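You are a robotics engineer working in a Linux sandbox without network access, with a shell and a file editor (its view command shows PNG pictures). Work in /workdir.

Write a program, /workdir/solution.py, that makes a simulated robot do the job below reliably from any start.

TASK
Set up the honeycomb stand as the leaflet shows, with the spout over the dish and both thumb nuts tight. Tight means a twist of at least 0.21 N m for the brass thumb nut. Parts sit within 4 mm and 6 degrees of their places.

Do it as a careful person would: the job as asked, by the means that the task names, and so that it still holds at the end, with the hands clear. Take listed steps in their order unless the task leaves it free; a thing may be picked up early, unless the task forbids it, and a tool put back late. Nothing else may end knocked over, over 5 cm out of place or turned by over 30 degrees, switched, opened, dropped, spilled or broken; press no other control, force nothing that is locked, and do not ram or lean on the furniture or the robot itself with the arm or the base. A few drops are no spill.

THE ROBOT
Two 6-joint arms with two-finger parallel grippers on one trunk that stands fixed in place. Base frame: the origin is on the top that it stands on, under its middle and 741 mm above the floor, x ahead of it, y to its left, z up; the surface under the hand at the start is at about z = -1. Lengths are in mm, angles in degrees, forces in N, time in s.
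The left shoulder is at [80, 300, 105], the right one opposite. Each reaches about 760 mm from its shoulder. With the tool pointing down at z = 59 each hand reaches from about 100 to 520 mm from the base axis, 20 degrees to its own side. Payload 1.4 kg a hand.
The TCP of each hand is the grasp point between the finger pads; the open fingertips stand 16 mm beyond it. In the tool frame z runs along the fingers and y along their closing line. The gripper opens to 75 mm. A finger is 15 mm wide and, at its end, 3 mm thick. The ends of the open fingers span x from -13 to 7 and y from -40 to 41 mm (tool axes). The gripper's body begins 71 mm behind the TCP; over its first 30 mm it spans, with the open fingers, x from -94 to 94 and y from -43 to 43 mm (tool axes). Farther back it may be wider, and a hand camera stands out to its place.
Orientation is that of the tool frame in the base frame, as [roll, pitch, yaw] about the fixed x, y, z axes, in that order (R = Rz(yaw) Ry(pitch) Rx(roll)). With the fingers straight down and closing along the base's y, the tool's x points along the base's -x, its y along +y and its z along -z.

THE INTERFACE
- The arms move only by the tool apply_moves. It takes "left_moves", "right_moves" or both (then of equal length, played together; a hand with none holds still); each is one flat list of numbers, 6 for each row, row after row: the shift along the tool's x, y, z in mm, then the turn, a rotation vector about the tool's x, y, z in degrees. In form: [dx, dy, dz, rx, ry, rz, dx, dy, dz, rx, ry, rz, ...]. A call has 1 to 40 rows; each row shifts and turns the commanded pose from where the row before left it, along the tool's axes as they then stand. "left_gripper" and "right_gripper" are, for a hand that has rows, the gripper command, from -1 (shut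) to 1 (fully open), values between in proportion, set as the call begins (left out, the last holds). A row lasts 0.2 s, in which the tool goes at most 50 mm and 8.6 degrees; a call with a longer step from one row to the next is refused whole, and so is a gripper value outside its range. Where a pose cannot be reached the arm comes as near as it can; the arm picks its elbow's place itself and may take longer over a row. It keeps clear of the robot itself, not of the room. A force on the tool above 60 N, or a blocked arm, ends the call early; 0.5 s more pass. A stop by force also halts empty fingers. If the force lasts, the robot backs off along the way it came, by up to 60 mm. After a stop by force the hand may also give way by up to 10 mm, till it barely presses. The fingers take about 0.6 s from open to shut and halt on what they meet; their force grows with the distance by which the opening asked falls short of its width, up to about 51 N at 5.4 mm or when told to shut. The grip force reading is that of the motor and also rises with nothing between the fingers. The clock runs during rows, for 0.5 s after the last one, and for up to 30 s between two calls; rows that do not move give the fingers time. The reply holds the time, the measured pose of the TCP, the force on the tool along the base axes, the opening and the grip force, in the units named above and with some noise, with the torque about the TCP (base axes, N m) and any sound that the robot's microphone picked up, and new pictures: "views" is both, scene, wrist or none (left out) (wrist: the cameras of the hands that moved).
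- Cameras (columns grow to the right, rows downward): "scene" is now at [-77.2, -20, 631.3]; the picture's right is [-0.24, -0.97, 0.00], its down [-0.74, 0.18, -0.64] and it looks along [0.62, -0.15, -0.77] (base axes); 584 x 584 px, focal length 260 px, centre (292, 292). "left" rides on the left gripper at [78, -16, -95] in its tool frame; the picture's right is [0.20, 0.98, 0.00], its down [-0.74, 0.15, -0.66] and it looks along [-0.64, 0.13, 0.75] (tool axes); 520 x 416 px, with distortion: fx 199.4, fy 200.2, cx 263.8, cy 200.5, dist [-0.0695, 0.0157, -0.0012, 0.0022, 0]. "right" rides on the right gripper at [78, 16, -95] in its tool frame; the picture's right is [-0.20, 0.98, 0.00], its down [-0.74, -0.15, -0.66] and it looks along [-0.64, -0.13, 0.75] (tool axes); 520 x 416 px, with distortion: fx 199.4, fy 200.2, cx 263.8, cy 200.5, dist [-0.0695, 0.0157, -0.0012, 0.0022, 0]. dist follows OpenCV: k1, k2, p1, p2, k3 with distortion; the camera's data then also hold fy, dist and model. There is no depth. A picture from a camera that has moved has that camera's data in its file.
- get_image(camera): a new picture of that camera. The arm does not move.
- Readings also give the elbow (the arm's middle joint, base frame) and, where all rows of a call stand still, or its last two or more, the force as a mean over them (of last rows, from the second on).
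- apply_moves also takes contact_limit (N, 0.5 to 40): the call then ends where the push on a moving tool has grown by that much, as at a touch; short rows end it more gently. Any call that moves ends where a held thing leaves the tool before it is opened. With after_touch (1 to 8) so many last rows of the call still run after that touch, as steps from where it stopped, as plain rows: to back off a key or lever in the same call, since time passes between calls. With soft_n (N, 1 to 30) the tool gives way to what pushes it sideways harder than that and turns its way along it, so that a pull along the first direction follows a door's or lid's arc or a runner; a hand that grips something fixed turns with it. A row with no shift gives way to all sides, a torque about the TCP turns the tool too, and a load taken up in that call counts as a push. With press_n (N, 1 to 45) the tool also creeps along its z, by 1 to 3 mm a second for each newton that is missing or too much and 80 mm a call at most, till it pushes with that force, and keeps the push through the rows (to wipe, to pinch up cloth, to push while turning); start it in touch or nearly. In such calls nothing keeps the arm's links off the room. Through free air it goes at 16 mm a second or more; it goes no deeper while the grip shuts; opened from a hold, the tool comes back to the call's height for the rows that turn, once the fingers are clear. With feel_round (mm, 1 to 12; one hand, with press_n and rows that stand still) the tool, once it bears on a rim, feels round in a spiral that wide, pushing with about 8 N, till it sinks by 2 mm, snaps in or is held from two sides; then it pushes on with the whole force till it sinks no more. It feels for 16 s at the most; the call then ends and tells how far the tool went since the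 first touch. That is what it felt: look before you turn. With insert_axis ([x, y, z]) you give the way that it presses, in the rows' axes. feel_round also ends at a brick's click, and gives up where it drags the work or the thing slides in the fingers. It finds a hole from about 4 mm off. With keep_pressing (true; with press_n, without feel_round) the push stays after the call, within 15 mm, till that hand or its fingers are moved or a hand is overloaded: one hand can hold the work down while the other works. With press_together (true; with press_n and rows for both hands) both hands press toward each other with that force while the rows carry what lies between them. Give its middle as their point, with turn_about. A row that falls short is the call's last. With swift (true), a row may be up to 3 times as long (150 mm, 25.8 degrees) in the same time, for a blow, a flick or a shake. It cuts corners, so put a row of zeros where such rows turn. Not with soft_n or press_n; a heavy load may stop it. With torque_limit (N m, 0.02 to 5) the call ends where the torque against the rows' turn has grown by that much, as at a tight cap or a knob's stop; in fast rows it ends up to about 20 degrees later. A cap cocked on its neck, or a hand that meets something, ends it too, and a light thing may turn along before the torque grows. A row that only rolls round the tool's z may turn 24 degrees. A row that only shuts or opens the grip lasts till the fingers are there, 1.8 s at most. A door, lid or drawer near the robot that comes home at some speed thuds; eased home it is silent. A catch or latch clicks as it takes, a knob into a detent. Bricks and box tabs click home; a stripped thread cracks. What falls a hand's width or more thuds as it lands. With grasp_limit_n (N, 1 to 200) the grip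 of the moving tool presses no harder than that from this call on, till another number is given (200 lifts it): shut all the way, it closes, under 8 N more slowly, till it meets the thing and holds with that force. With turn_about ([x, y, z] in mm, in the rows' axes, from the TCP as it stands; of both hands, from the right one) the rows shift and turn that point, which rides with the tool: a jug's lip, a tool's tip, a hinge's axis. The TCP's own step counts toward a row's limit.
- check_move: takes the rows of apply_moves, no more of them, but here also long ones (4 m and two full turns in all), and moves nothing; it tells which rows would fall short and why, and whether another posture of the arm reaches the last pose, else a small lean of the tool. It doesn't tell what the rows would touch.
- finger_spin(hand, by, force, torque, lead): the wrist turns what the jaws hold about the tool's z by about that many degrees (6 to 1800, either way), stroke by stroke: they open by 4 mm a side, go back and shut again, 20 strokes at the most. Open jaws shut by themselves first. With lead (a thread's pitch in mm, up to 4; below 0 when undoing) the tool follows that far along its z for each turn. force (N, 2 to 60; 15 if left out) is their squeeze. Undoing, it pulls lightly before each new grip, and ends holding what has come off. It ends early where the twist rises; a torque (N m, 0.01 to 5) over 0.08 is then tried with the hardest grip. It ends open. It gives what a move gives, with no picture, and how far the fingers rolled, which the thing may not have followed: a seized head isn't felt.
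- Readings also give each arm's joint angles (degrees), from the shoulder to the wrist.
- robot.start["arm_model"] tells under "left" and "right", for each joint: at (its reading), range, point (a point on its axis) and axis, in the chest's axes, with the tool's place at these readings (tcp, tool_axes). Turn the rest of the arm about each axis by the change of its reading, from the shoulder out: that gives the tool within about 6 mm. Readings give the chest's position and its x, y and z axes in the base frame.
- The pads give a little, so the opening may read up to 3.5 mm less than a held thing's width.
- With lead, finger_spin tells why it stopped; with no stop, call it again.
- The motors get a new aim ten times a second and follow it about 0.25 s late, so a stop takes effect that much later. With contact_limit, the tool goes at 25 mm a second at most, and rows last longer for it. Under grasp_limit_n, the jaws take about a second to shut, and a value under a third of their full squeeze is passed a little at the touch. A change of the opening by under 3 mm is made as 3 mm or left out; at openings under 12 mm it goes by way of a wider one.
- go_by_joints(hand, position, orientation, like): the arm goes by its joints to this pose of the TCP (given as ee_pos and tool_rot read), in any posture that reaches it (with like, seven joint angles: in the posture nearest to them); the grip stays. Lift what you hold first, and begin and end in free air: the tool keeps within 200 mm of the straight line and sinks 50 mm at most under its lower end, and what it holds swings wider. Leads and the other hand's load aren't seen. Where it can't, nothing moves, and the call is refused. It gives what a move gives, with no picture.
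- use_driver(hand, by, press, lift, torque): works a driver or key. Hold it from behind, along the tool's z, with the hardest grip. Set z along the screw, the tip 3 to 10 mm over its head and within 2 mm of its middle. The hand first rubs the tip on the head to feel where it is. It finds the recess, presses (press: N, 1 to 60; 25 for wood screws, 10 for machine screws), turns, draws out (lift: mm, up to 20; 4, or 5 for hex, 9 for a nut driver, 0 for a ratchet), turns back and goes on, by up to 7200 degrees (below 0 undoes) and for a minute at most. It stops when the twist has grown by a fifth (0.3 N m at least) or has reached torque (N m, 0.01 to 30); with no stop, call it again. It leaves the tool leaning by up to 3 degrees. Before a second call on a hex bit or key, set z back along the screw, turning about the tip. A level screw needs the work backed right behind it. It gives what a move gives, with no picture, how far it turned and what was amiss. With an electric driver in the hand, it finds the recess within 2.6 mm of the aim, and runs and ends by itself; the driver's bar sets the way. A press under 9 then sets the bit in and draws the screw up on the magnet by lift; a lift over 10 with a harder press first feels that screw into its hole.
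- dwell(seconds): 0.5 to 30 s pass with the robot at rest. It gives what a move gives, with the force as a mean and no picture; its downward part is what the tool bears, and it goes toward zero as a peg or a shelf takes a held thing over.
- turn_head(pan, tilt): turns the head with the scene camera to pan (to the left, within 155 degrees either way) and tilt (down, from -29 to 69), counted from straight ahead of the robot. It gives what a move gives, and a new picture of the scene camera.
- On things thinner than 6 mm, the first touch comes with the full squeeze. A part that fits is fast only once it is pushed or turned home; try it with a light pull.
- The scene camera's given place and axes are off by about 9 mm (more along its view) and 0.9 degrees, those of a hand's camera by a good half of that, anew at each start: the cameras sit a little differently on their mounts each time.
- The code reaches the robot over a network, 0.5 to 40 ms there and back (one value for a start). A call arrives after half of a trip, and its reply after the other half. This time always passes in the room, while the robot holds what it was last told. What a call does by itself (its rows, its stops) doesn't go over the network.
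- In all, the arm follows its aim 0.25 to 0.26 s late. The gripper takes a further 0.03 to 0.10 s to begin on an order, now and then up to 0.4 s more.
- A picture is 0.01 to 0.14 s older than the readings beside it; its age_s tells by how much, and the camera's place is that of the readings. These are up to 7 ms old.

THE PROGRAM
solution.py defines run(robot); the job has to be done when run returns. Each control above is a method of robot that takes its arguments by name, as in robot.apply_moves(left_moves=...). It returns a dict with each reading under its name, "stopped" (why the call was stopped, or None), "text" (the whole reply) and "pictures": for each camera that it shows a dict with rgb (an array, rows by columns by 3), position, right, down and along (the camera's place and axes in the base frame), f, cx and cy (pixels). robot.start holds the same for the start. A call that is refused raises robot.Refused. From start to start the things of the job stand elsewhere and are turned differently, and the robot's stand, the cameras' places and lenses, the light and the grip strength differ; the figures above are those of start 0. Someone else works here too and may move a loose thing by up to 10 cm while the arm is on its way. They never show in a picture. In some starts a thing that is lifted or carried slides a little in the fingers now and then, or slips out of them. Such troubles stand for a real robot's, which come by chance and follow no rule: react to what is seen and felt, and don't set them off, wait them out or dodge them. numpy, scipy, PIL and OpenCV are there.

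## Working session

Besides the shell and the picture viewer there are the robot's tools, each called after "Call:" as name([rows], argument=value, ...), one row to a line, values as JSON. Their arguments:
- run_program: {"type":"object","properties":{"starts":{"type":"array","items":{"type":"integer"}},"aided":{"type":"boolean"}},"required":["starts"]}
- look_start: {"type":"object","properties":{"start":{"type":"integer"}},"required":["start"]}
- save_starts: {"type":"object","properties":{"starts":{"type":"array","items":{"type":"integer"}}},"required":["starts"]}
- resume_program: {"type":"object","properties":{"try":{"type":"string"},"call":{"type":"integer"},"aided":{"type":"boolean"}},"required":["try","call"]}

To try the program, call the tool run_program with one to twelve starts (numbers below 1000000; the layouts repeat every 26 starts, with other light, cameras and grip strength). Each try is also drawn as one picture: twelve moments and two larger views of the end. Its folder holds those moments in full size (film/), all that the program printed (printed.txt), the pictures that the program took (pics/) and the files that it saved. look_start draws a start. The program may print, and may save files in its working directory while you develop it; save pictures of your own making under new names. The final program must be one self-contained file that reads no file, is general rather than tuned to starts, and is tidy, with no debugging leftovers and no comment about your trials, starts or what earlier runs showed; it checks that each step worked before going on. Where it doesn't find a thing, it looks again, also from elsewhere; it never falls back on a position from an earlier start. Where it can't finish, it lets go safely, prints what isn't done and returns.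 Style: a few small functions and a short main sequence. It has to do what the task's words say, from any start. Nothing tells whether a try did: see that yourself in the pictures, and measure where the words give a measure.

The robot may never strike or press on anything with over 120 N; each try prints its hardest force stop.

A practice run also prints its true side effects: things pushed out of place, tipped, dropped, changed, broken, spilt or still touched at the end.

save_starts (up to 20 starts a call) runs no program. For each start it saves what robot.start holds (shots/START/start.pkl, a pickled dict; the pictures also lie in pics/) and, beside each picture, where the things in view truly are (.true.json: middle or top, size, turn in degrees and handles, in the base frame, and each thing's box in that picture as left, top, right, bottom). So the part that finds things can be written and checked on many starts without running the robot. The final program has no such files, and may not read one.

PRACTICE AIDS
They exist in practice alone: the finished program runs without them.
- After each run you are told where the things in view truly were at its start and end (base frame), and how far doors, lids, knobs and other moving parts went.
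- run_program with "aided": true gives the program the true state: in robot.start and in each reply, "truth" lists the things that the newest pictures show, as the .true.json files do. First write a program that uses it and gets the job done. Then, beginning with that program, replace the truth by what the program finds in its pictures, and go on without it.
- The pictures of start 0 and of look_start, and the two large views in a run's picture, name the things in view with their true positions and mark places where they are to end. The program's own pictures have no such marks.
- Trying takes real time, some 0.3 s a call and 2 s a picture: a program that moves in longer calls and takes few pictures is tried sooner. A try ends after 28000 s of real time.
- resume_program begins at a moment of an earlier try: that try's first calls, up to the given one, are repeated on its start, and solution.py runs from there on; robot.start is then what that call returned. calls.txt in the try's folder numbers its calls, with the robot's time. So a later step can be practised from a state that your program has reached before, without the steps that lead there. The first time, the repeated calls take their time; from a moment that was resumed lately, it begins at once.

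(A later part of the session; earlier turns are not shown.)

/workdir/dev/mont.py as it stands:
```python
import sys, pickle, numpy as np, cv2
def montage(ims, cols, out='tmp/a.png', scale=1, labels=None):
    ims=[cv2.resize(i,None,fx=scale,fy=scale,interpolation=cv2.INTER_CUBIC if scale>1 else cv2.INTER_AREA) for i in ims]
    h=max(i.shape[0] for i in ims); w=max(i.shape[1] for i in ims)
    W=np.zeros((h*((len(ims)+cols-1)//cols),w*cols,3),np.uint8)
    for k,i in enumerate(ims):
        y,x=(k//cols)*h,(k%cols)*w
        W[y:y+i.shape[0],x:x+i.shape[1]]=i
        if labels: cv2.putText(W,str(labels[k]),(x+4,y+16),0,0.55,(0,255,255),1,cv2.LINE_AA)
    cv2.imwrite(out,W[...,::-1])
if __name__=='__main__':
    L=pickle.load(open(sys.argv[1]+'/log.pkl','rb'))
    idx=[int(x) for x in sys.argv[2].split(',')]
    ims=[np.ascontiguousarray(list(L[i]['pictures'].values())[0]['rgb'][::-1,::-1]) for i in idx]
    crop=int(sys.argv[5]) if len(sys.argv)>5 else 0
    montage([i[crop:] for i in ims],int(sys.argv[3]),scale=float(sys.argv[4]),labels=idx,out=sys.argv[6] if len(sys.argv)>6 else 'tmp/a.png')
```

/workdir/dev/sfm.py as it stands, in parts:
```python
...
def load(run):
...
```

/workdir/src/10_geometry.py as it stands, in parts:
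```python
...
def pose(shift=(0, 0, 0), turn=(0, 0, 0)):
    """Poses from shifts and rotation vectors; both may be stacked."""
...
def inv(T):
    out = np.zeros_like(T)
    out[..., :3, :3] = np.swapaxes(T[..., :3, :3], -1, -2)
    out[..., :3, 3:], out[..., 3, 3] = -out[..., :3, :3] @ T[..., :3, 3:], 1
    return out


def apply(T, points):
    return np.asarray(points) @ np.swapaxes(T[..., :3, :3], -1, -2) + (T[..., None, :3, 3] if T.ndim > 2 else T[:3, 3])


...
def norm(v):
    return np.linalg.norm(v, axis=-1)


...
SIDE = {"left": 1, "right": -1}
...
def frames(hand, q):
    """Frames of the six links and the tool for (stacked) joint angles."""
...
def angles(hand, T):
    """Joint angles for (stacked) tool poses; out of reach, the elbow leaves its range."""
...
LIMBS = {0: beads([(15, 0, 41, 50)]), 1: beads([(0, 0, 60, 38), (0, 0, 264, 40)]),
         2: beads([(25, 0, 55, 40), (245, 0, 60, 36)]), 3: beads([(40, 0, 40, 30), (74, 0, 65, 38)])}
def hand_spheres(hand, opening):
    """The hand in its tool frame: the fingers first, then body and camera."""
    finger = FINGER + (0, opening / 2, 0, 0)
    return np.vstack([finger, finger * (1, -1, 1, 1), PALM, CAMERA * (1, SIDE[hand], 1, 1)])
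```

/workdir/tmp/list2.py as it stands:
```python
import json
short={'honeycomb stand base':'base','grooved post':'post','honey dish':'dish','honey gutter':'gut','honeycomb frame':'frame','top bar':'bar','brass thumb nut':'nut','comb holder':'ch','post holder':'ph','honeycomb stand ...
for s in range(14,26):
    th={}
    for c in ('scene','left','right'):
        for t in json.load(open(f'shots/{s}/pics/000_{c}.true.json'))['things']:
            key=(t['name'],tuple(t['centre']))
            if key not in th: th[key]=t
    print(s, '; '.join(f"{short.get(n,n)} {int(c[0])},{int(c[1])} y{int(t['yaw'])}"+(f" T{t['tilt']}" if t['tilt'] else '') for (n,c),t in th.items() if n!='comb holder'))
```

```bash
cd /workdir && cat dev/measure.py; cat shots/9/pics/*scene*.true.json | head -c 2500
```

```text
from fitmodel import *
import os
from scipy.ndimage import map_coordinates
MOUNT={'left':pose(Rot.from_euler('xyz',[-41.05,0,78.3],True).as_matrix(),[76.7,-15.1,-95.2]),'right':pose(Rot.from_euler('xyz',[-41.05,0,101.7],True).as_matrix(),[76.4,16.35,-94.5])}
G0=dict(bh=28,mx=112,my=25,mw=23,ml=47,ry=-35,ro=33,ri=30,
  ph=190,ch=183,gw=26,gx=1,fz=65,sx=-5,sr=3, lw=24,lx=94,ly=21,wh=16,wy=0,spx=8,wt=2.5,
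  nr=13.8,nh=3, dr=30,di=27,db=26, hx=112,hr=4,hx2=112,hr2=4, rail=10,railx=10)
def seg(a,b,n): t=np.linspace(.12,.88,n)[:,None]; a,b=np.array(a,float),np.array(b,float); return np.c_[a+(b-a)*t,np.tile((b-a)/np.linalg.norm(b-a),(n,1))]
def poly(P,n,close=True): return np.vstack([seg(P[i],P[(i+1)%len(P)],n) for i in range(len(P)-(not close))])
def rect(x0,x1,y0,y1,z,n): return poly([(x0,y0,z),(x1,y0,z),(x1,y1,z),(x0,y1,z)],n)
def circ(x,y,z,r,n): a=np.arange(n)*2*np.pi/n; return np.c_[x+r*np.cos(a),y+r*np.sin(a),np.full(n,z),-np.sin(a),np.cos(a),0*a]
def sil(x,y,z0,z1,r0,r1,C,n):
    a=np.arctan2(C[1]-y,C[0]-x); b=np.arccos(min(1,r1/np.hypot(C[1]-y,C[0]-x)))
    return np.vstack([seg((x+r0*np.cos(t),y+r0*np.sin(t),z0),(x+r1*np.cos(t),y+r1*np.sin(t),z1),n) for t in(a+b,a-b)])
def bx(x0,x1,y0,y1,z0,z1): return (pose(p=((x0+x1)/2,(y0+y1)/2,(z0+z1)/2)),np.abs([x1-x0,y1-y0,z1-z0])/2)
def wall(a,b,t,h):
    a,b=np.array(a,float),np.array(b,float); d=b-a; R=rot([0,0,np.degrees(np.arctan2(d[1],d[0]))])
    return (pose(R,np.r_[(a+b)/2,h/2]+R[:,1]*t/2),np.array([np.linalg.norm(d),t,h])/2)
def geom(name,g,C):
    g=type('G',(),g)
    if name=='base':
        E=[rect(-150,150,-79,79,g.bh,20)]+[rect(s*g.mx-g.mw/2,s*g.mx+g.mw/2,g.my-g.ml/2,g.my+g.ml/2,g.bh,5) for s in(1,-1)]+[circ(0,g.ry,34,g.ro,24)]+[seg((a*150,b*79,0),(a*150,b*79,g.bh),3) for a in(1,-1) for b in(1,-1)]
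        B=[bx(-150,150,-79,79,0,g.bh)]
    if name=='post':
        E=[rect(-11,g.gx,-23,23,g.ph,4),sil(g.sx,0,g.ph,209,g.sr,g.sr,C,4),seg((11,-g.gw/2,g.fz),(11,g.gw/2,g.fz),4)]
        B=[bx(-11,g.gx,-23,23,0,g.ph),bx(-11,11,-23,23,0,g.fz)]
        for s in(1,-1):
            E+=[seg((-11,s*23,0),(-11,s*23,g.ph),14),seg((11,s*23,0),(11,s*23,g.ch),14),seg((11,s*g.gw/2,g.fz),(11,s*g.gw/2,g.ch),10),poly([(g.gx,s*23,g.ch),(11,s*23,g.ch),(11,s*g.gw/2,g.ch),(g.gx,s*g.gw/2,g.ch)],3,False)]
            B+=[bx(-11,11,s*23,s*g.gw/2,0,g.ch)]
    if name=='gutter':
        O=[(g.spx,-43),(g.lx,g.wy),(g.lx,43),(-g.lx,43),(-g.lx,g.wy),(-g.spx,-43)]
        B=[wall(a,b,g.wt,g.wh) for a,b in zip(O,O[1:])]; E=[]
        for T,h in B: E+=[seg((T@[-h[0],s*h[1],h[2],1])[:3],(T@[h[0],s*h[1],h[2],1])[:3],8) for s in(1,-1)]
        for s in(1,-1):
            E+=[rect(s*g.lx,s*106,g.ly-g.lw/2,g.ly+g.lw/2,22,4)]+[seg((s*106,g.ly+k*g.lw/2,0),(s*106,g.ly+k*g.lw/2,22),3) for k in(1,-1)]+[seg((s*g.spx,-43,0),(s*g.spx,-43,g.wh),3)]; B+=[bx(s*g.lx,s*106,g.ly-g.lw/2,g.ly+g.lw/2,0,22)]
    if name=='nut': E=[circ(0,0,16,g.nr,24),circ(0,0,16,g.nh,10),sil(0,0,0,16,g.nr,g.nr,C,3)]; B=[bx(-10,10,-10,10,0,16)]
    if name=='dish': E=[circ(0,0,34,g.dr,30),circ(0,0,34,g.di,30),sil(0,0,0,34,g.db,g.dr,C,6)]; B=[bx(-19,19,-19,19,0,34)]
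    if name=='bar': E=[rect(-127,127,-18,18,12,12),circ(g.hx,0,12,g.hr,10),circ(-g.hx2,0,12,g.hr2,10)]; B=[bx(-127,127,-18,18,0,12)]
    if name=='frame':
        E=[rect(-106,106,-12,12,100,10)]+[seg((a*106,b*12,20),(a*106,b*12,100),8) for a in(1,-1) for b in(1,-1)]+[poly([(g.railx-106,s*12,20),(g.railx-106,s*12,100-g.rail),(106-g.railx,s*12,100-g.rail),(106-g.railx,s*12,20)],8,False) for s in(1,-1)]; B=[bx(-106,106,-12,12,0,100)]
    return np.vstack(E),B
def hidden(P,C,B):
    out=np.zeros(len(P),bool)
    for T,h in B:
        p=(P-T[:3,3])@T[:3,:3]; d=(C-T[:3,3])@T[:3,:3]-p+1e-9; a,b=(-(h-.2)-p)/d,((h-.2)-p)/d
        lo,hi=np.minimum(a,b).max(1),np.maximum(a,b).min(1); out|=(hi>np.maximum(lo,0))&(lo<1)
    return out
OBJ=[('base',368,36,0,-97),('post',182,78,0,56),('post',408,451,0,-83),('dish',142,-21,0,0),('gutter',462,-250,0,86),('frame',513,302,6,-96),('bar',185,-251,0,98),('nut',377,-198,0,0),('nut',232,134,0,0)]
def gmask(h):
    m=np.zeros((416,520),np.uint8); P=np.array([(318,150),(340,150),(460,270),(400,375),(350,416),(205,416),(100,325),(120,260),(205,170),(225,180),(232,295),(340,300)])
    if h=='left': P[:,0]=528-P[:,0]
    cv2.fillPoly(m,[P],1); return cv2.dilate(m,np.ones((21,21),np.uint8))
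if __name__=='__main__':
    if not os.path.exists('tmp/merged.pkl'):
        V=[v for run in('004_start9','005_start9','006_start9') for v in load('runs/'+run)[1] if v['cam']!='scene' and v['i'] and v['r']['tag'] not in('own','shut','leaf','back','') and (v['r']['tag']!='hand' or (run[2]=='6' and v['i']==33)) and not v.update(run=run[2])]
        P=Points(V,tracks(V))
        for v in V: del v['d']
        pickle.dump((V,P.__dict__),open('tmp/merged.pkl','wb'))
    V,Pd=pickle.load(open('tmp/merged.pkl','rb')); P=Points.__new__(Points); P.__dict__=Pd
    n=len(V); hand=np.array([v['cam']=='right' for v in V],int); M=np.array([MOUNT['left'],MOUNT['right']])
    Q=np.array([ik(v['cam'],v['T']@inv(MOUNT[v['cam']])) for v in V]); Gq=np.array([gravity('left',q) for q in Q]); K=np.array([v['K']-[0,0,.5,.5,0,0,0,0] for v in V])
    sg=np.r_[np.tile([1.2,.8,.8,2,2,2,3,3,3,.4,.4,.4],2),np.full(6,1),np.tile([15,15,15,.3,.3,.01],2),np.tile([.12,.05,.05,.06,.12,.15],n)]; m=len(sg)
    def cams(x):
        A=x[:24].reshape(2,12)[hand]
        return deltas(x[30:42].reshape(2,6))[hand]@fkv(1-2*hand,Q+A[:,:6]+x[24:30]*Gq+x[42:m].reshape(-1,6))@M[hand]@deltas(A[:,6:])
    x=np.r_[np.zeros(m),P.x.ravel()]; x[:30]=[1.49,-.23,-.66,1.15,.37,-.38,2.4,1.9,-5,-.1,-.05,-.3, 1.19,.14,-1.13,-2.75,2.07,-1.68,-1.7,3.9,3.6,.35,.2,.1, 0,.06,.1,.2,1,.5]
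    x0=x.copy()
    xp=lm(lambda p,ww:(lambda e:(e.ravel(),np.repeat(1/np.sqrt(25+(e**2).sum(1)),2)) if ww else e.ravel())(P.res(cams(x0),K,p)),P.x.ravel(),block(P.pi,3,len(P.x),2),10)
    e=np.linalg.norm(P.res(cams(x),K,xp),axis=1); P.x=xp.reshape(-1,3); P.keep(e<3.5); P.keep(np.bincount(P.pi)[P.pi]>=3); u,P.pi=np.unique(P.pi,return_inverse=True); P.A,P.x=P.A[u],P.x[u]; print(len(u),len(P.ci))
    Z0=pose(rot([0,0,-1.6])); P.A=Z0@P.A; x[[0,12]]-=1.6; x[30:32]=8.4,-1.8; x[36:38]=-8.4,-1.6
    O0=np.array([o[1:] for o in OBJ],float); no=O0.size; keys=list(G0); g0=np.array([G0[k] for k in keys],float); m2=m+no+len(keys)
    x=np.r_[x[:m],np.zeros(no+len(keys)),P.x.ravel()]; sg=np.r_[sg,np.tile([.3,.3,.3,.3],len(OBJ)),np.full(len(keys),3)]
    def world(x):
        O=O0+x[m:m+no].reshape(-1,4); return [pose(rot([0,0,o[3]]),o[:3]) for o in O],dict(zip(keys,g0+x[m+no:m2]))
    masks={h:gmask(h) for h in SIDE}
    for v in V: v['lab']=cv2.GaussianBlur(np.sqrt(v['rgb'].astype(np.float32)),(0,0),0.7)
    for rad in (10,8,8,6,4,3,2,2):
        sg[m+no:]=0.05 if rad>7 else 2
        Tc=cams(x); To,g=world(x); obs=[]
        B=[(T@b,h) for T,o in zip(To,OBJ) for b,h in geom(o[0],g,(999,0,0))[1]]
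        for i,v in enumerate(V):
            v['draw']=[]
            for k,o in enumerate(OBJ):
                if v['run']=='4' and k==1: continue
                C=(inv(To[k])@Tc[i])[:3,3]
                if np.linalg.norm(C-[0,0,50])>340: continue
                E=geom(o[0],g,C)[0]; A=inv(Tc[i])@To[k]; p=E[:,:3]@A[:3,:3].T+A[:3,3]
                uv=proj(K[i],p); t=proj(K[i],p+E[:,3:]@A[:3,:3].T*.1)-uv; nn=t[:,::-1]*[1,-1]/np.linalg.norm(t,axis=1)[:,None]
                ok=(p[:,2]>20)&(np.abs(p[:,:2]).max(1)<1.7*p[:,2])&(uv>4).all(1)&(uv<[515,411]).all(1)&~hidden(E[:,:3]@To[k][:3,:3].T+To[k][:3,3],Tc[i][:3,3],B)
                ok[ok]=masks[v['cam']][uv[ok,1].astype(int),uv[ok,0].astype(int)]==0
                if ok.sum()<4: continue
                s=np.arange(-rad-1,rad+1.1,.5); pr=0
                for sh in(-1.5,0,1.5):
                    q=(uv[ok,None]+nn[ok,None]*s[:,None]+sh*(nn[ok,::-1]*[1,-1])[:,None]).astype(np.float32); pr=pr+cv2.remap(v['lab'],q,None,cv2.INTER_CUBIC,borderMode=cv2.BORDER_REPLICATE)/3
                gr=np.linalg.norm(pr[:,2:]-pr[:,:-2],axis=2); s=s[1:-1]
                pk=(gr[:,1:-1]>gr[:,:-2])&(gr[:,1:-1]>=gr[:,2:]); sc=pk*gr[:,1:-1]*np.exp(-s[1:-1]**2/rad**2); j=sc.argmax(1)+1; r=np.arange(len(j))
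                a,b,c=gr[r,j-1],gr[r,j],gr[r,j+1]; off=s[j]+.25*(a-c)/(a-2*b+c-1e-9); good=(sc.max(1)>0)&(b>.3)
                obs.append((i,k,C,np.nonzero(ok)[0][good],(uv[ok]+nn[ok]*off[:,None])[good],nn[ok][good]*np.minimum(b[good],1.2)[:,None])); v['draw'].append(uv[ok])
        ci=np.concatenate([[o[0]]*len(o[3]) for o in obs]).astype(int); oi=np.concatenate([[o[1]]*len(o[3]) for o in obs]).astype(int); UV=np.vstack([o[4] for o in obs]); NN=np.vstack([o[5] for o in obs]); cache={}
        def fun(x,ww):
            Tc=cams(x); To,g=world(x); key=x[m+no:m2].tobytes()
            if key not in cache: cache[key]=np.vstack([geom(OBJ[o[1]][0],g,o[2])[0][o[3],:3] for o in obs])
            To=np.array(To); W=np.einsum('nij,nj->ni',To[oi,:3,:3],cache[key])+To[oi,:3,3]
            d=((proj(K[ci],np.einsum('nji,nj->ni',Tc[ci,:3,:3],W-Tc[ci,:3,3]))-UV)*NN).sum(1)
            e=P.res(Tc,K,x[m2:]); r=np.r_[d,e.ravel(),x[:m2]/sg]; fun.d,fun.e=d,e
            return (r,np.r_[.7/np.sqrt((rad/4)**2+d**2),np.repeat(1/np.sqrt(.3+(e**2).sum(1)),2),np.ones(m2)]) if ww else r
        Z=lambda a,b: sp.csr_matrix((a,b)); I=lambda a,b: sp.csr_matrix(np.ones((a,b)))
        S=sp.vstack([sp.hstack([block(hand[ci],12,2),I(len(ci),18),block(ci,6,n),block(oi,4,len(OBJ)),I(len(ci),len(keys)),Z(len(ci),P.x.size)]),
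           sp.hstack([block(hand[P.ci],12,2,2),I(2*len(P.ci),18),block(P.ci,6,n,2),Z(2*len(P.ci),m2-m),block(P.pi,3,len(P.x),2)]),sp.eye(m2,len(x))]).tocsr()
        x=lm(fun,x,S,4); fun(x,0)
        print(rad,len(ci),np.median(np.abs(fun.d)),np.median(np.linalg.norm(fun.e,axis=1)),flush=True)
    print({k:round(float(a),1) for k,a in world(x)[1].items()}); print(x[:42].reshape(7,6)); print(x[m:m+no].reshape(-1,4).T)
    Bk=x[42:m].reshape(-1,6); print(Bk.std(0))
    for v,T in zip(V,cams(x)): v['Tt']=T; del v['lab']
    pickle.dump((V,x[:m2],Q,Gq,Bk),open('tmp/measured.pkl','wb'))
{"time_s": 0.0, "things": [{"name": "honeycomb stand base", "centre": [368.0, 36.0, 17.0], "size": [300.0, 158.0, 34.0], "yaw": -97.0, "tilt": 0, "foot_top_z": [0.0, 34.0], "box": [234, 235, 345, 297]}, {"name": "grooved post", "centre": [182.0, 78.0, 104.0], "size": [22.0, 46.0, 209.0], "yaw": 56.0, "tilt": 0, "foot_top_z": [0.0, 209.0], "box": [253, 274, 280, 331]}, {"name": "grooved post", "centre": [408.0, 451.0, 104.0], "size": [22.0, 46.0, 209.0], "yaw": -83.0, "tilt": 0, "foot_top_z": [0.0, 209.0], "box": [148, 223, 166, 255]}, {"name": "honey dish", "centre": [142.0, -21.0, 17.0], "size": [60.0, 60.0, 34.0], "yaw": 176.0, "tilt": 0, "foot_top_z": [0.0, 34.0], "box": [297, 323, 321, 349]}, {"name": "honey gutter", "centre": [462.0, -250.0, 11.0], "size": [212.0, 86.0, 22.0], "yaw": 86.0, "tilt": 0, "foot_top_z": [0.0, 22.0], "box": [350, 233, 422, 260]}, {"name": "honeycomb frame", "centre": [513.0, 302.0, 56.0], "size": [212.0, 24.0, 100.0], "yaw": -96.0, "tilt": 0, "foot_top_z": [6.0, 106.0], "box": [183, 198, 246, 230]}, {"name": "top bar", "centre": [185.0, -251.0, 6.0], "size": [254.0, 36.0, 12.0], "yaw": 98.0, "tilt": 0, "foot_top_z": [0.0, 12.0], "box": [348, 318, 446, 340]}, {"name":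 "brass thumb nut", "centre": [377.0, -198.0, 8.0], "size": [28.0, 28.0, 16.0], "yaw": 130.0, "tilt": 0, "foot_top_z": [0.0, 16.0], "box": [365, 262, 376, 272]}, {"name": "brass thumb nut", "centre": [232.0, 134.0, 8.0], "size": [28.0, 28.0, 16.0], "yaw": -122.0, "tilt": 0, "foot_top_z": [0.0, 16.0], "box": [247, 297, 257, 308]}, {"name": "post holder", "centre": [353.0, 330.0, 14.0], "size": [150.0, 80.0, 28.0], "yaw": 83.0, "tilt": 180, "foot_top_z": [0.0, 28.0], "box": [161, 246, 222, 280]}, {"name": "comb holder", "centre": [513.0, 302.0, 11.0], "size": [230.0, 80.0, 22.0], "yaw": -96.0, "tilt": 0, "foot_top_z": [0.0, 22.0], "box": [176, 218, 252, 241]}, {"name": "honeycomb stand leaflet", "centre": [659.0, 1.0, 132.0], "size": [420.0, 193.0, 265.0], "yaw": -97.0, "tilt": 0, "foot_top_z": [0.0, 265.0], "box": [243, 106, 391, 229]}]}
```

```bash
cd /workdir && cat > tmp/t.py <<'E'
import pickle,sys
sys.path.insert(0,'dev')
from mont import montage
L=pickle.load(open('runs/006_start9/log.pkl','rb'))
ims=[];lab=[]
for i,r in enumerate(L[1:],1):
    for c,p in r['pictures'].items():
        if c!='scene': ims.append(p['rgb']); lab.append(f"{i} {r.get('tag')}")
print(lab)
sel=[0,3,7,12,13,15,17,19,20,22,24,27,29,31,33,34]
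montage([ims[i] for i in sel],4,'tmp/a.png',0.9,[lab[i] for i in sel])
E
python tmp/t.py
```

```text
['1 posttop', '2 posttop', '3 posttop', '4 postfoot', '5 posttop', '6 posttop', '7 posttop', '8 posttop', '9 postfoot', '10 postfoot', '11 frame', '12 frame', '13 frame', '14 slot', '15 slot', '16 slot', '17 slot', '18 slot', '19 ring', '20 ring', '21 dish', '22 dish', '23 bar', '24 bar', '25 bar', '26 nut', '27 nut', '28 gutter', '29 gutter', '30 gutter', '31 gutter', '32 gutter', '33 hand', '34 hand', '35 hand', '36 hand', '37 hand', '38 hand', '39 hand', '40 arm', '41 pole', '42 arm', '43 own', '44 own', '45 own', '46 own', '47 own']
```

View /workdir/tmp/a.png

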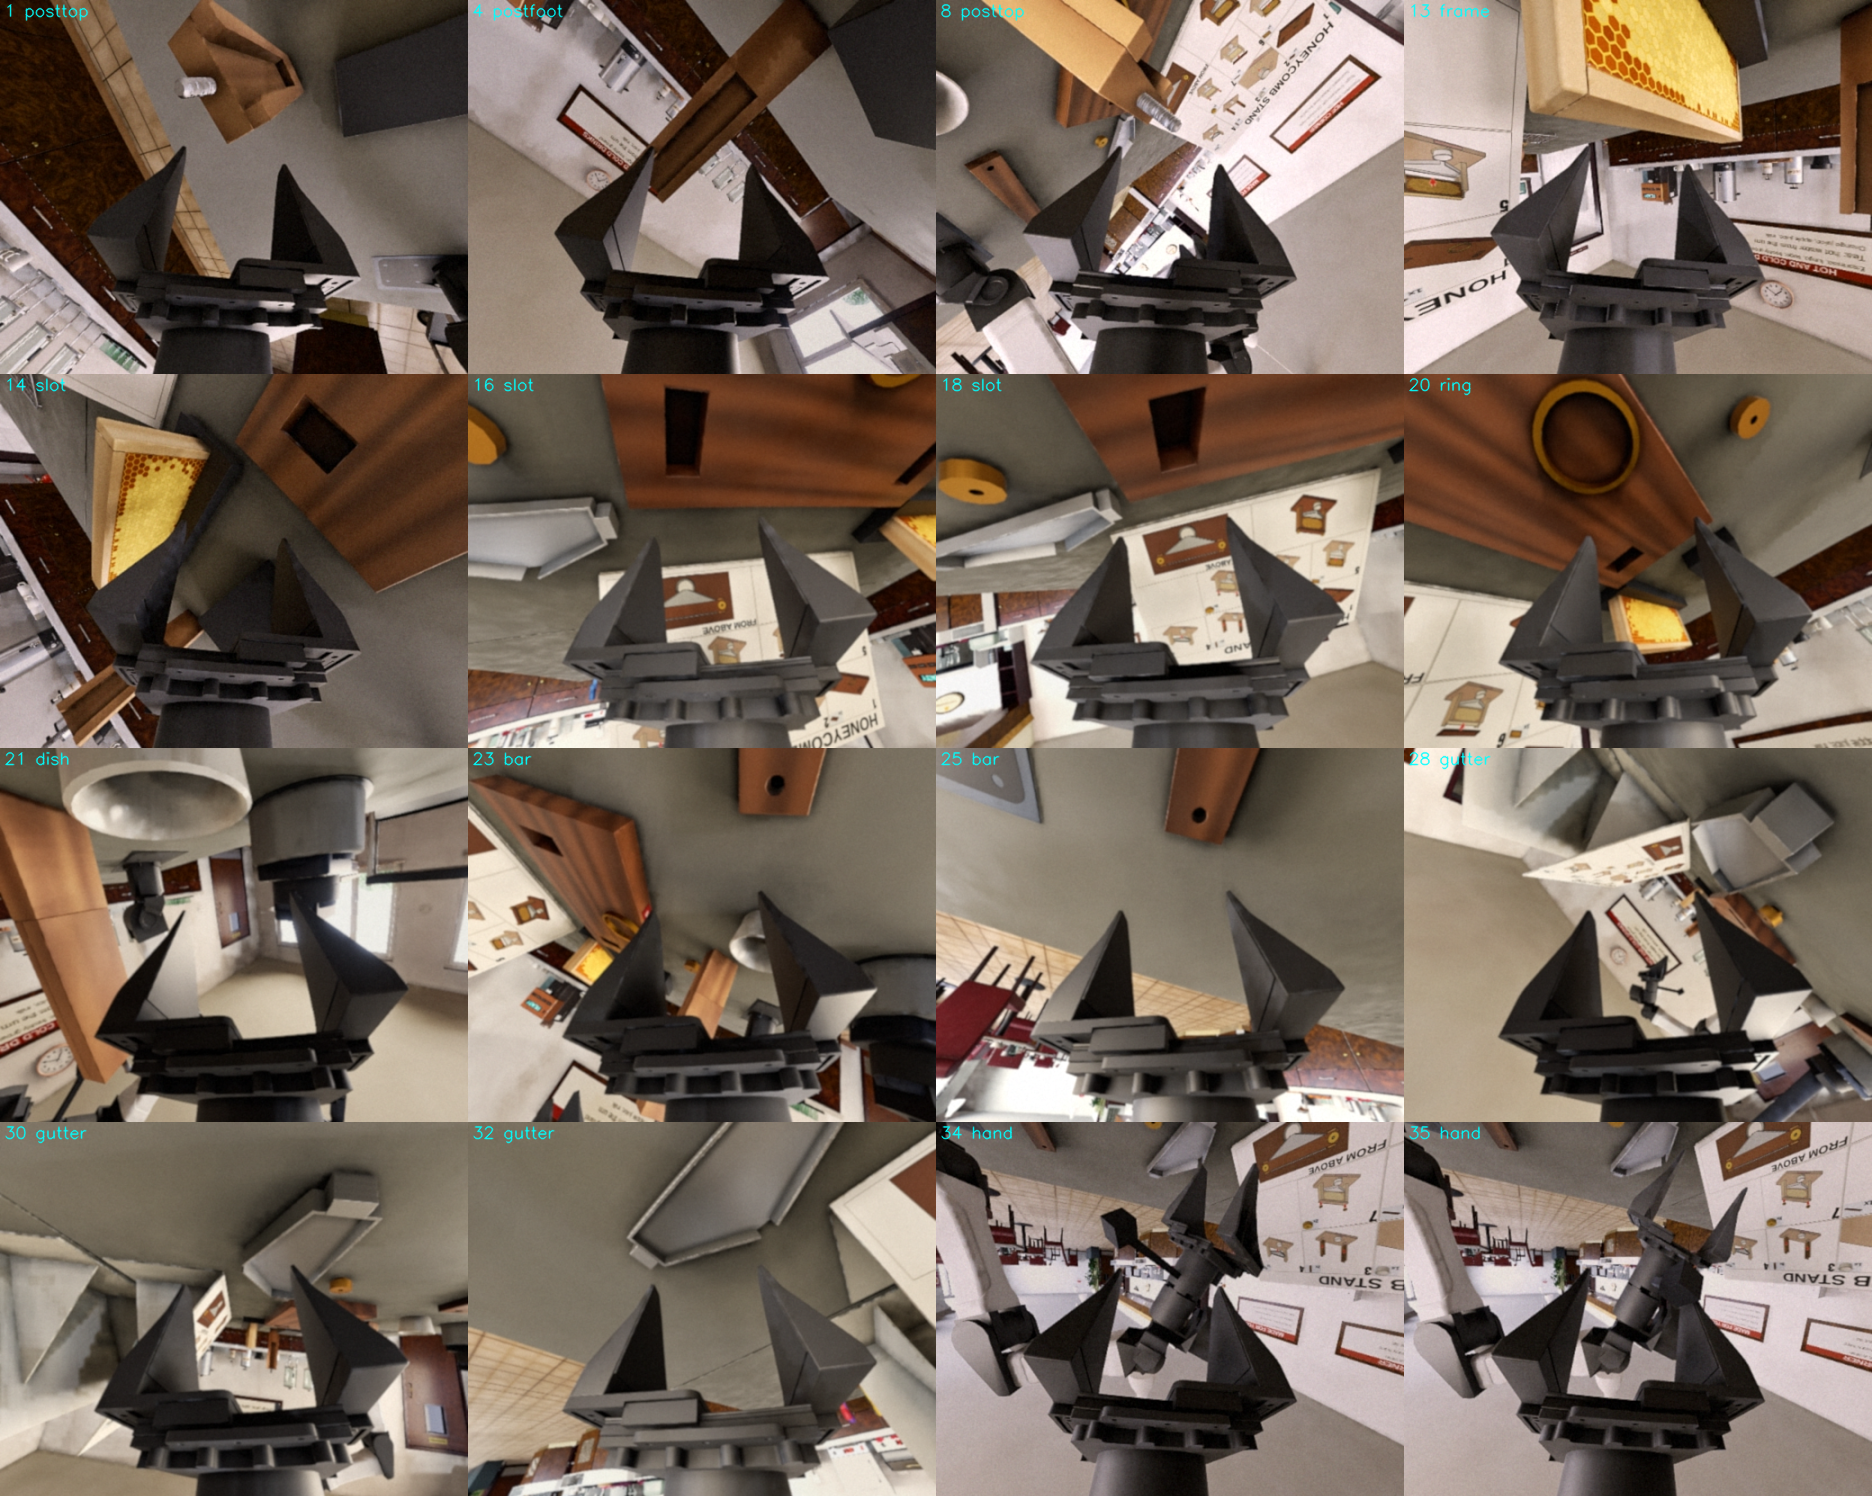

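Call:
save_starts(starts=[26,27,28,29,30,31,32,33,34,35,36,37,38,39,40,41,42,43,44,50])

```text
shots/26: start.pkl, pics/000_scene.true.json, pics/000_right.true.json, pics/000_left.true.json
shots/27: start.pkl, pics/000_scene.true.json, pics/000_right.true.json, pics/000_left.true.json
shots/28: start.pkl, pics/000_scene.true.json, pics/000_right.true.json, pics/000_left.true.json
shots/29: start.pkl, pics/000_scene.true.json, pics/000_right.true.json, pics/000_left.true.json
shots/30: start.pkl, pics/000_scene.true.json, pics/000_right.true.json, pics/000_left.true.json
shots/31: start.pkl, pics/000_scene.true.json, pics/000_right.true.json, pics/000_left.true.json
shots/32: start.pkl, pics/000_scene.true.json, pics/000_right.true.json, pics/000_left.true.json
shots/33: start.pkl, pics/000_scene.true.json, pics/000_right.true.json, pics/000_left.true.json
shots/34: start.pkl, pics/000_scene.true.json, pics/000_right.true.json, pics/000_left.true.json
shots/35: start.pkl, pics/000_scene.true.json, pics/000_right.true.json, pics/000_left.true.json
shots/36: start.pkl, pics/000_scene.true.json, pics/000_right.true.json, pics/000_left.true.json
shots/37: start.pkl, pics/000_scene.true.json, pics/000_right.true.json, pics/000_left.true.json
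shots/38: start.pkl, pics/000_scene.true.json, pics/000_right.true.json, pics/000_left.true.json
shots/39: start.pkl, pics/000_scene.true.json, pics/000_right.true.json, pics/000_left.true.json
shots/40: start.pkl, pics/000_scene.true.json, pics/000_right.true.json, pics/000_left.true.json
shots/41: start.pkl, pics/000_scene.true.json, pics/000_right.true.json, pics/000_left.true.json
shots/42: start.pkl, pics/000_scene.true.json, pics/000_right.true.json, pics/000_left.true.json
shots/43: start.pkl, pics/000_scene.true.json, pics/000_right.true.json, pics/000_left.true.json
shots/44: start.pkl, pics/000_scene.true.json, pics/000_right.true.json, pics/000_left.true.json
shots/50: start.pkl, pics/000_scene.true.json, pics/000_right.true.json, pics/000_left.true.json
```

```bash
cd /workdir && sed -i 's/for s in range(14,26)/import sys\nfor s in map(int,sys.argv[1:])/' tmp/list2.py && python tmp/list2.py 0 26 1 27 2 28 3 29 4 5 6 7 33 8 9 35 10 11 12 13 17 43 50 && cat > tmp/t.py <<'E'
import pickle,sys
sys.path.insert(0,'dev')
from mont import montage
S=[0,26,1,27,2,28,3,29,4,30,5,31,6,32,7,33,8,34,10,36,11,37,24,50]
montage([pickle.load(open(f'shots/{s}/start.pkl','rb'))['pictures']['scene']['rgb'][80:480] for s in S],6,'tmp/a.png',0.55,S)
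E
python tmp/t.py
```

```text
0 base 355,-46 y-95; post 194,-52 y42; post 498,86 y177; dish 206,-301 y80; gut 231,-492 y-60; frame 435,262 y-93; bar 492,-390 y136; nut 502,-17 y103; nut 113,-100 y-180; ph 272,238 y-85 T180; leaf 641,-6 y-84
26 base 355,-46 y-95; post 194,-52 y42; post 498,86 y177; dish 206,-301 y80; gut 231,-492 y-60; frame 435,262 y-93; bar 492,-390 y136; nut 502,-17 y103; nut 113,-100 y-180; ph 272,238 y-85 T180; leaf 641,-6 y-84
1 base 355,-239 y-85; post 121,6 y-154; post 190,-175 y-99; dish 261,-511 y-178; gut 506,-560 y-84; frame 414,82 y-74; bar 387,-534 y-74; nut 482,-178 y24; nut 189,-621 y109; leaf 648,-292 y-83; ph 282,34 y-84
27 base 355,-239 y-85; post 121,6 y-154; post 190,-175 y-99; dish 261,-511 y-178; gut 506,-560 y-84; frame 414,82 y-74; bar 387,-534 y-74; nut 482,-178 y24; nut 189,-621 y109; leaf 648,-292 y-83; ph 282,34 y-84
2 base 263,57 y-91; post 132,361 y80; post 81,124 y64; dish 31,-125 y-134; gut 492,-333 y51; frame 403,386 y-94; bar 224,-261 y-103; nut 434,72 y28; nut 438,-35 y-175; ph 235,352 y-89; leaf 579,70 y-86
28 base 263,57 y-91; post 132,361 y80; post 81,124 y64; dish 31,-125 y-134; gut 492,-333 y51; frame 403,386 y-94; bar 224,-261 y-103; nut 434,72 y28; nut 438,-35 y-175; ph 235,352 y-89; leaf 579,70 y-86
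3 base 307,-211 y-100; post 151,37 y2; post 119,-25 y2; dish 222,-515 y128; gut 440,-524 y-104; frame 412,122 y-101; bar 317,-606 y-96; nut 166,-93 y161; nut 300,-419 y140; ph 291,96 y-90; leaf 628,-156 y-89
29 base 307,-211 y-100; post 151,37 y2; post 119,-25 y2; dish 222,-515 y128; gut 440,-524 y-104; frame 412,122 y-101; bar 317,-606 y-96; nut 166,-93 y161; nut 300,-419 y140; ph 291,96 y-90; leaf 628,-156 y-89
4 base 310,244 y169; post 142,604 y-105; post 105,482 y-16; dish 39,106 y-122; gut 508,-142 y71; frame 435,516 y-83; bar 246,-117 y50; nut 200,65 y-47; nut 338,51 y-172; leaf 605,253 y-95; ph 282,512 y-93
5 base 319,-240 y13; post 92,-31 y-72; post 206,24 y140; dish 187,-638 y-50; gut 422,-507 y-100; frame 454,8 y-102; bar 318,-594 y-91; nut 191,-482 y127; ph 316,104 y-96; leaf 630,-222 y-96
6 base 367,262 y-97; post 369,529 y44; post 281,662 y-79; dish 207,-104 y-93; gut 500,-158 y103; frame 498,550 y-91; bar 199,47 y-180; nut 233,239 y-115; nut 360,-231 y132; leaf 642,196 y-91; ph 254,571 y-91
7 base 320,96 y-96; post 381,329 y29; post 176,181 y136; dish 232,-162 y71; gut 491,-327 y-85; frame 471,409 y-97; bar 328,-202 y72; nut 483,83 y39; nut 446,-174 y-166; ph 317,373 y85 T180; leaf 632,60 y-94
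33 base 320,96 y-96; post 382,329 y29; post 176,181 y136; dish 232,-162 y71; gut 491,-327 y-85; frame 471,409 y-97; bar 328,-202 y72; nut 483,83 y39; nut 446,-174 y-166; ph 317,373 y85 T180; leaf 632,60 y-94
8 base 294,35 y10; post 193,445 y124; post 468,310 y-170; dish 212,-231 y88; gut 425,-267 y-95; frame 355,269 y-75; bar 317,-207 y-81; nut 170,-144 y-77; nut 527,-344 y111; ph 224,317 y-85 T180; leaf 584,38 y-86
9 base 368,36 y-97; post 182,78 y56; post 408,451 y-83; dish 142,-21 y176; gut 462,-250 y86; frame 513,302 y-96; bar 185,-251 y98; nut 377,-198 y130; nut 232,134 y-122; ph 353,330 y83 T180; leaf 659,1 y-97
35 base 368,36 y-97; post 182,78 y56; post 408,451 y-83; dish 142,-21 y176; gut 462,-250 y86; frame 513,302 y-96; bar 185,-251 y98; nut 377,-198 y130; nut 232,134 y-122; ph 353,330 y83 T180; leaf 659,1 y-97
10 base 257,110 y5; post 273,520 y-52; post 448,180 y23; dish 220,-210 y-170; gut 557,-210 y-152; frame 435,373 y-75; bar 372,-229 y-87; nut 372,-49 y-8; nut 238,-49 y161; ph 266,395 y-85 T90; leaf 641,115 y-83
11 base 389,-26 y85; post 203,22 y-122; post 381,255 y31; dish 239,-139 y147; gut 455,-319 y-86; frame 469,316 y-86; bar 280,-368 y-102; nut 581,-386 y143; nut 123,-194 y122; ph 293,270 y-89; leaf 621,-69 y-91
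12 base 324,-63 y-10; post 544,190 y53; post 157,148 y-3; gut 663,-477 y-36; frame 440,223 y-83; bar 305,-376 y-105; nut 413,-321 y136; nut 488,-259 y-79; ph 312,178 y-86; leaf 636,-139 y-79
13 base 270,117 y92; post 182,337 y-15; post 364,342 y-149; dish 299,-268 y28; gut 526,-202 y-168; frame 448,435 y-79; bar 374,-215 y-88; nut 421,-391 y-4; nut 226,-83 y175; ph 278,384 y-86 T180
17 base 227,42 y134; post 433,29 y119; post 346,354 y-2; dish 242,-186 y14; gut 531,-333 y-85; frame 458,295 y-85; bar 347,-314 y-91; nut 487,-57 y-97; nut 488,-123 y127; ph 275,306 y-84 T90; leaf 648,51 y-83
43 base 227,42 y134; post 433,29 y119; post 346,354 y-2; dish 242,-186 y14; gut 531,-333 y-85; frame 458,295 y-85; bar 347,-314 y-91; nut 487,-57 y-97; nut 488,-123 y127; ph 275,306 y-84 T90; leaf 648,51 y-83
50 base 473,82 y-145; post 449,426 y-174; post 650,73 y122; dish 90,-54 y-161; gut 268,-212 y61; frame 741,260 y-144; bar 200,-92 y-146; nut 326,213 y-41; nut 150,206 y94; ph 629,344 y40 T180; leaf 664,-84 y-139; egg pan leaflet 735,-304 y40; slotted bridge 666,-578 y40
```

View /workdir/tmp/a.png

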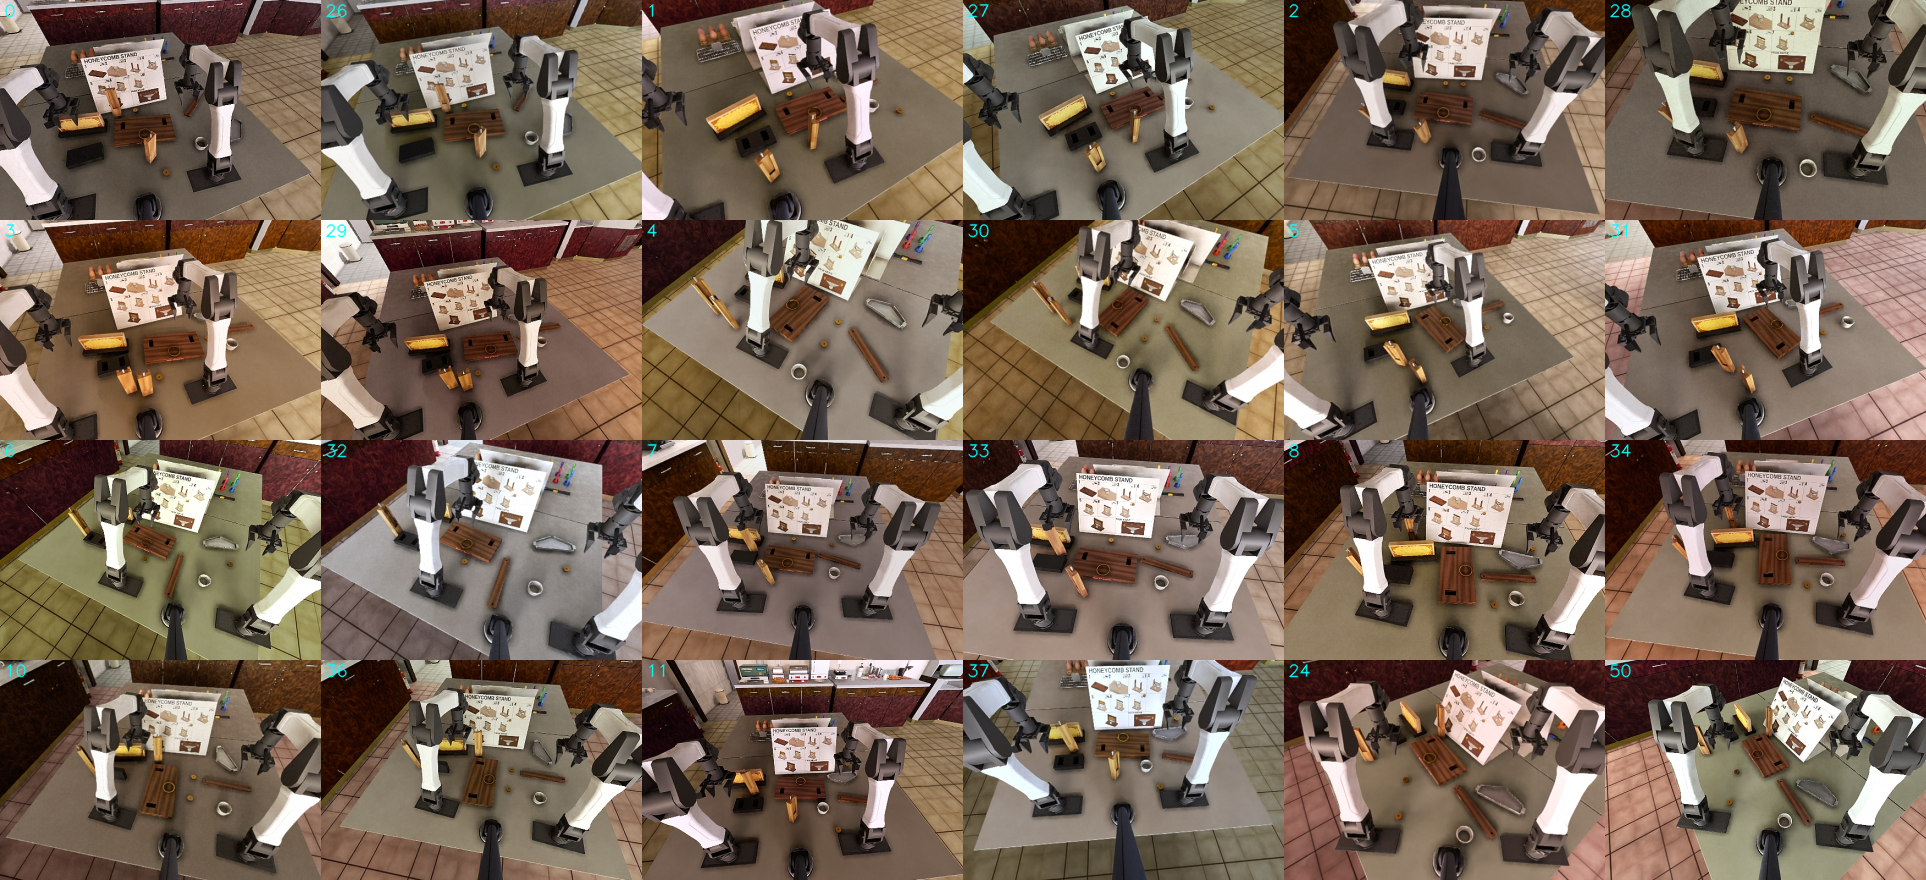

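```bash
cd /workdir && cat > dev/layouts.py <<'E'
import json,pickle
short={'honeycomb stand base':'base','grooved post':'post','honey dish':'dish','honey gutter':'gutter','honeycomb frame':'frame','top bar':'bar','brass thumb nut':'nut','comb holder':'cradle','post holder':'block','honeycomb stand leaflet':'leaflet'}
def things(s):
    th={}
    for k in (s,s+26):
        for c in ('scene','left','right'):
            try: L=json.load(open(f'/workdir/shots/{k}/pics/000_{c}.true.json'))['things']
            except FileNotFoundError: continue
            for t in L: th.setdefault((t['name'],round(t['centre'][0]/9),round(t['centre'][1]/9)),t)
    return list(th.values())
def start(s): return pickle.load(open(f'/workdir/shots/{s}/start.pkl','rb'))
E
cat > tmp/survey.py <<'E'
import sys; sys.path.insert(0,'dev')
exec(open('src/10_geometry.py').read())
from layouts import *
np.set_printoptions(precision=1,suppress=True,linewidth=200)
def euler(p,e):
    T=pose(p); T[:3,:3]=Rotation.from_euler('xyz',e,True).as_matrix(); return T
M=euler((76.7,-15.1,-95.2),(-41.05,0,78.3))
def sph(h,q):
    F=frames(h,q); H=hand_spheres(h,75)
    return np.concatenate([apply(F[...,6,:,:],H[:,:3])]+[apply(F[...,k,:,:],LIMBS[k][:,:3]) for k in(3,2,1,0)],-2),np.r_[H[:,3],np.concatenate([LIMBS[k][:,3] for k in(3,2,1,0)])]
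def boxes(s):
    B=[]
    for t in things(s):
        T=pose(t['centre'],Z*t['yaw'])
        if 'leaflet' in t['name']: B.append((T@pose((0,-25,0),X*-25),np.array([210,12,150]),t['name']))
        else: B.append((T,np.array(t['size'])/2,t['name']))
    return B
def dist(S,r,B): return min([(round(float((norm(np.maximum(np.abs(apply(inv(T),S))-h,0))-r).min())),n[-7:]) for T,h,n in B])
if __name__=='__main__':
  for s in range(26):
    st=start(s); o=f'{s}'
    for h in SIDE:
        T=euler(st[h+'_ee_pos'],st[h+'_tool_rot']); q=angles(h,T); q1=np.array([0,-5,-20,70,0,0.])
        P=np.linspace(q,q1,30); S,r=sph(h,P); n=len(hand_spheres(h,75))
        o+=f" | {T[:3,3].round()} {q.round()} {dist(S[:1,:n],r[:n],boxes(s))} {dist(S[:,:n],r[:n],boxes(s))}"
    print(o)
  print(frames('right',P[::4])[:,6,:3,3])
E
python tmp/survey.py
```

```text
0 | [396. 297. 102.] [ -0.  26. -12.  78.  -0.  -0.] (4, 'b frame') (4, 'b frame') | [ 398. -296.  120.] [  0.  26. -16.  81.   1.   0.] (90, 'nd base') (90, 'nd base')
1 | [398. 296. 109.] [ -0.  26. -13.  79.  -0.  -1.] (63, 'b frame') (63, 'b frame') | [ 397. -296.  118.] [  0.  27. -16.  82.   1.   1.] (72, 'nd base') (72, 'nd base')
2 | [386. 221. 145.] [-12.  26. -22.  88.  -0. -12.] (37, 'b frame') (37, 'b frame') | [ 398. -296.  122.] [  0.  26. -17.  82.   0.   0.] (97, ' gutter') (97, ' gutter')
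3 | [396. 297. 110.] [ -0.  26. -14.  79.  -0.  -0.] (25, 'b frame') (25, 'b frame') | [ 397. -297.  118.] [  0.  27. -16.  82.   0.  -1.] (73, 'nd base') (73, 'nd base')
4 | [398. 296. 106.] [ -0.  26. -13.  78.  -0.  -0.] (61, 'nd base') (61, 'nd base') | [ 397. -297.  117.] [  0.  27. -16.  82.   0.   0.] (98, ' gutter') (98, ' gutter')
5 | [397. 296. 110.] [ -0.  26. -14.  79.  -0.  -0.] (109, ' holder') (109, ' holder') | [ 397. -297.  118.] [  0.  27. -16.  82.   0.   0.] (70, 'nd base') (70, 'nd base')
6 | [396. 296. 110.] [ -0.  26. -13.  79.  -0.  -1.] (69, 'nd base') (69, 'nd base') | [ 397. -297.  118.] [  0.  27. -16.  82.   0.   0.] (99, 'umb nut') (99, 'umb nut')
7 | [399. 300. 146.] [ -0.  27. -24.  88.   0.  -0.] (3, 'ed post') (3, 'ed post') | [ 397. -297.  117.] [  0.  27. -16.  82.   0.  -1.] (101, ' gutter') (101, ' gutter')
8 | [401. 297. 128.] [ -0.  25. -17.  82.   0.  -0.] (-8, 'ed post') (-8, 'ed post') | [ 398. -296.  117.] [  0.  27. -16.  82.   0.   0.] (88, ' gutter') (88, ' gutter')
9 | [398. 296. 122.] [ -0.  26. -17.  82.  -0.  -0.] (60, 'b frame') (60, 'b frame') | [ 397. -296.  124.] [  0.  27. -18.  83.   0.   0.] (88, ' gutter') (88, ' gutter')
10 | [397. 297. 107.] [ -0.  26. -13.  79.  -0.  -0.] (15, 'b frame') (15, 'b frame') | [ 397. -296.  118.] [  0.  27. -16.  82.   0.   0.] (95, 'top bar') (95, 'top bar')
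11 | [293. 376. 115.] [15.  4. 13. 74. -0. 15.] (32, 'ed post') (20, 'ed post') | [ 397. -297.  117.] [  0.  27. -16.  82.   0.   0.] (89, ' gutter') (89, ' gutter')
12 | [398. 297. 112.] [ -0.  26. -14.  79.  -0.  -0.] (14, 'b frame') (14, 'b frame') | [ 395. -297.  120.] [  0.  27. -17.  83.   0.   0.] (97, 'umb nut') (97, 'umb nut')
13 | [258. 478. 110.] [36.  6. 12. 72.  0. 36.] (51, 'ed post') (-2, 'ed post') | [ 396. -297.  118.] [  0.  27. -16.  82.   0.   0.] (89, ' gutter') (89, ' gutter')
14 | [397. 297. 132.] [ -0.  26. -19.  85.  -0.  -0.] (12, 'b frame') (12, 'b frame') | [ 396. -297.  119.] [  0.  27. -16.  82.   0.   0.] (99, ' gutter') (99, ' gutter')
15 | [398. 298. 123.] [ -0.  26. -17.  82.  -0.  -0.] (-2, 'ed post') (-2, 'ed post') | [ 398. -297.  117.] [  0.  27. -16.  82.   0.   0.] (108, 'umb nut') (108, 'umb nut')
16 | [397. 296. 109.] [ -0.  26. -13.  79.  -0.  -0.] (59, 'nd base') (59, 'nd base') | [ 398. -297.  117.] [  0.  27. -16.  82.   0.   0.] (82, ' gutter') (82, ' gutter')
17 | [399. 298. 123.] [ -0.  26. -16.  81.  -0.  -0.] (32, 'b frame') (32, 'b frame') | [ 400. -297.  126.] [  0.  27. -18.  83.   0.   0.] (105, 'top bar') (105, 'top bar')
18 | [286. 442. 134.] [28.  6.  6. 77.  0. 28.] (45, 'ed post') (6, 'ed post') | [ 396. -297.  119.] [  0.  27. -17.  83.   0.   0.] (92, 'top bar') (92, 'top bar')
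19 | [398. 297. 110.] [ -0.  26. -13.  79.  -0.  -0.] (42, 'b frame') (42, 'b frame') | [ 397. -296.  118.] [  0.  27. -16.  82.   0.   0.] (105, ' gutter') (105, ' gutter')
20 | [393. 296. 114.] [ -0.  26. -14.  81.  -0.  -0.] (14, 'b frame') (14, 'b frame') | [ 396. -296.  122.] [  0.  27. -17.  83.   0.   1.] (86, ' gutter') (86, ' gutter')
21 | [397. 297. 110.] [ -0.  26. -13.  79.  -0.  -0.] (55, 'b frame') (55, 'b frame') | [ 398. -296.  117.] [  0.  27. -16.  82.   0.   0.] (94, 'top bar') (94, 'top bar')
22 | [396. 297. 116.] [ -0.  26. -15.  81.  -0.  -1.] (30, 'ed post') (29, 'ed post') | [ 396. -297.  124.] [  0.  26. -17.  83.   0.   1.] (92, ' gutter') (92, ' gutter')
23 | [397. 296. 110.] [ -0.  26. -14.  79.  -0.  -0.] (19, 'ed post') (19, 'ed post') | [ 396. -296.  118.] [  0.  27. -16.  82.   0.   0.] (84, ' gutter') (84, ' gutter')
24 | [397. 296. 110.] [ -0.  26. -13.  79.  -0.  -0.] (43, 'ed post') (43, 'ed post') | [ 397. -296.  118.] [  0.  27. -16.  82.   0.   1.] (21, 'leaflet') (21, 'leaflet')
25 | [399. 297. 121.] [ -0.  24. -14.  79.  -0.  -0.] (9, 'ed post') (9, 'ed post') | [ 396. -297.  118.] [  0.  27. -16.  82.   0.   0.] (97, 'top bar') (97, 'top bar')
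[[ 396.5 -297.   118.5]
 [ 403.4 -297.4  143.5]
 [ 408.2 -297.8  170. ]
 [ 410.9 -298.2  197.7]
 [ 411.  -298.6  226.6]
 [ 408.5 -299.   256.3]
 [ 403.2 -299.5  286.6]
 [ 395.  -299.9  317.2]]
```

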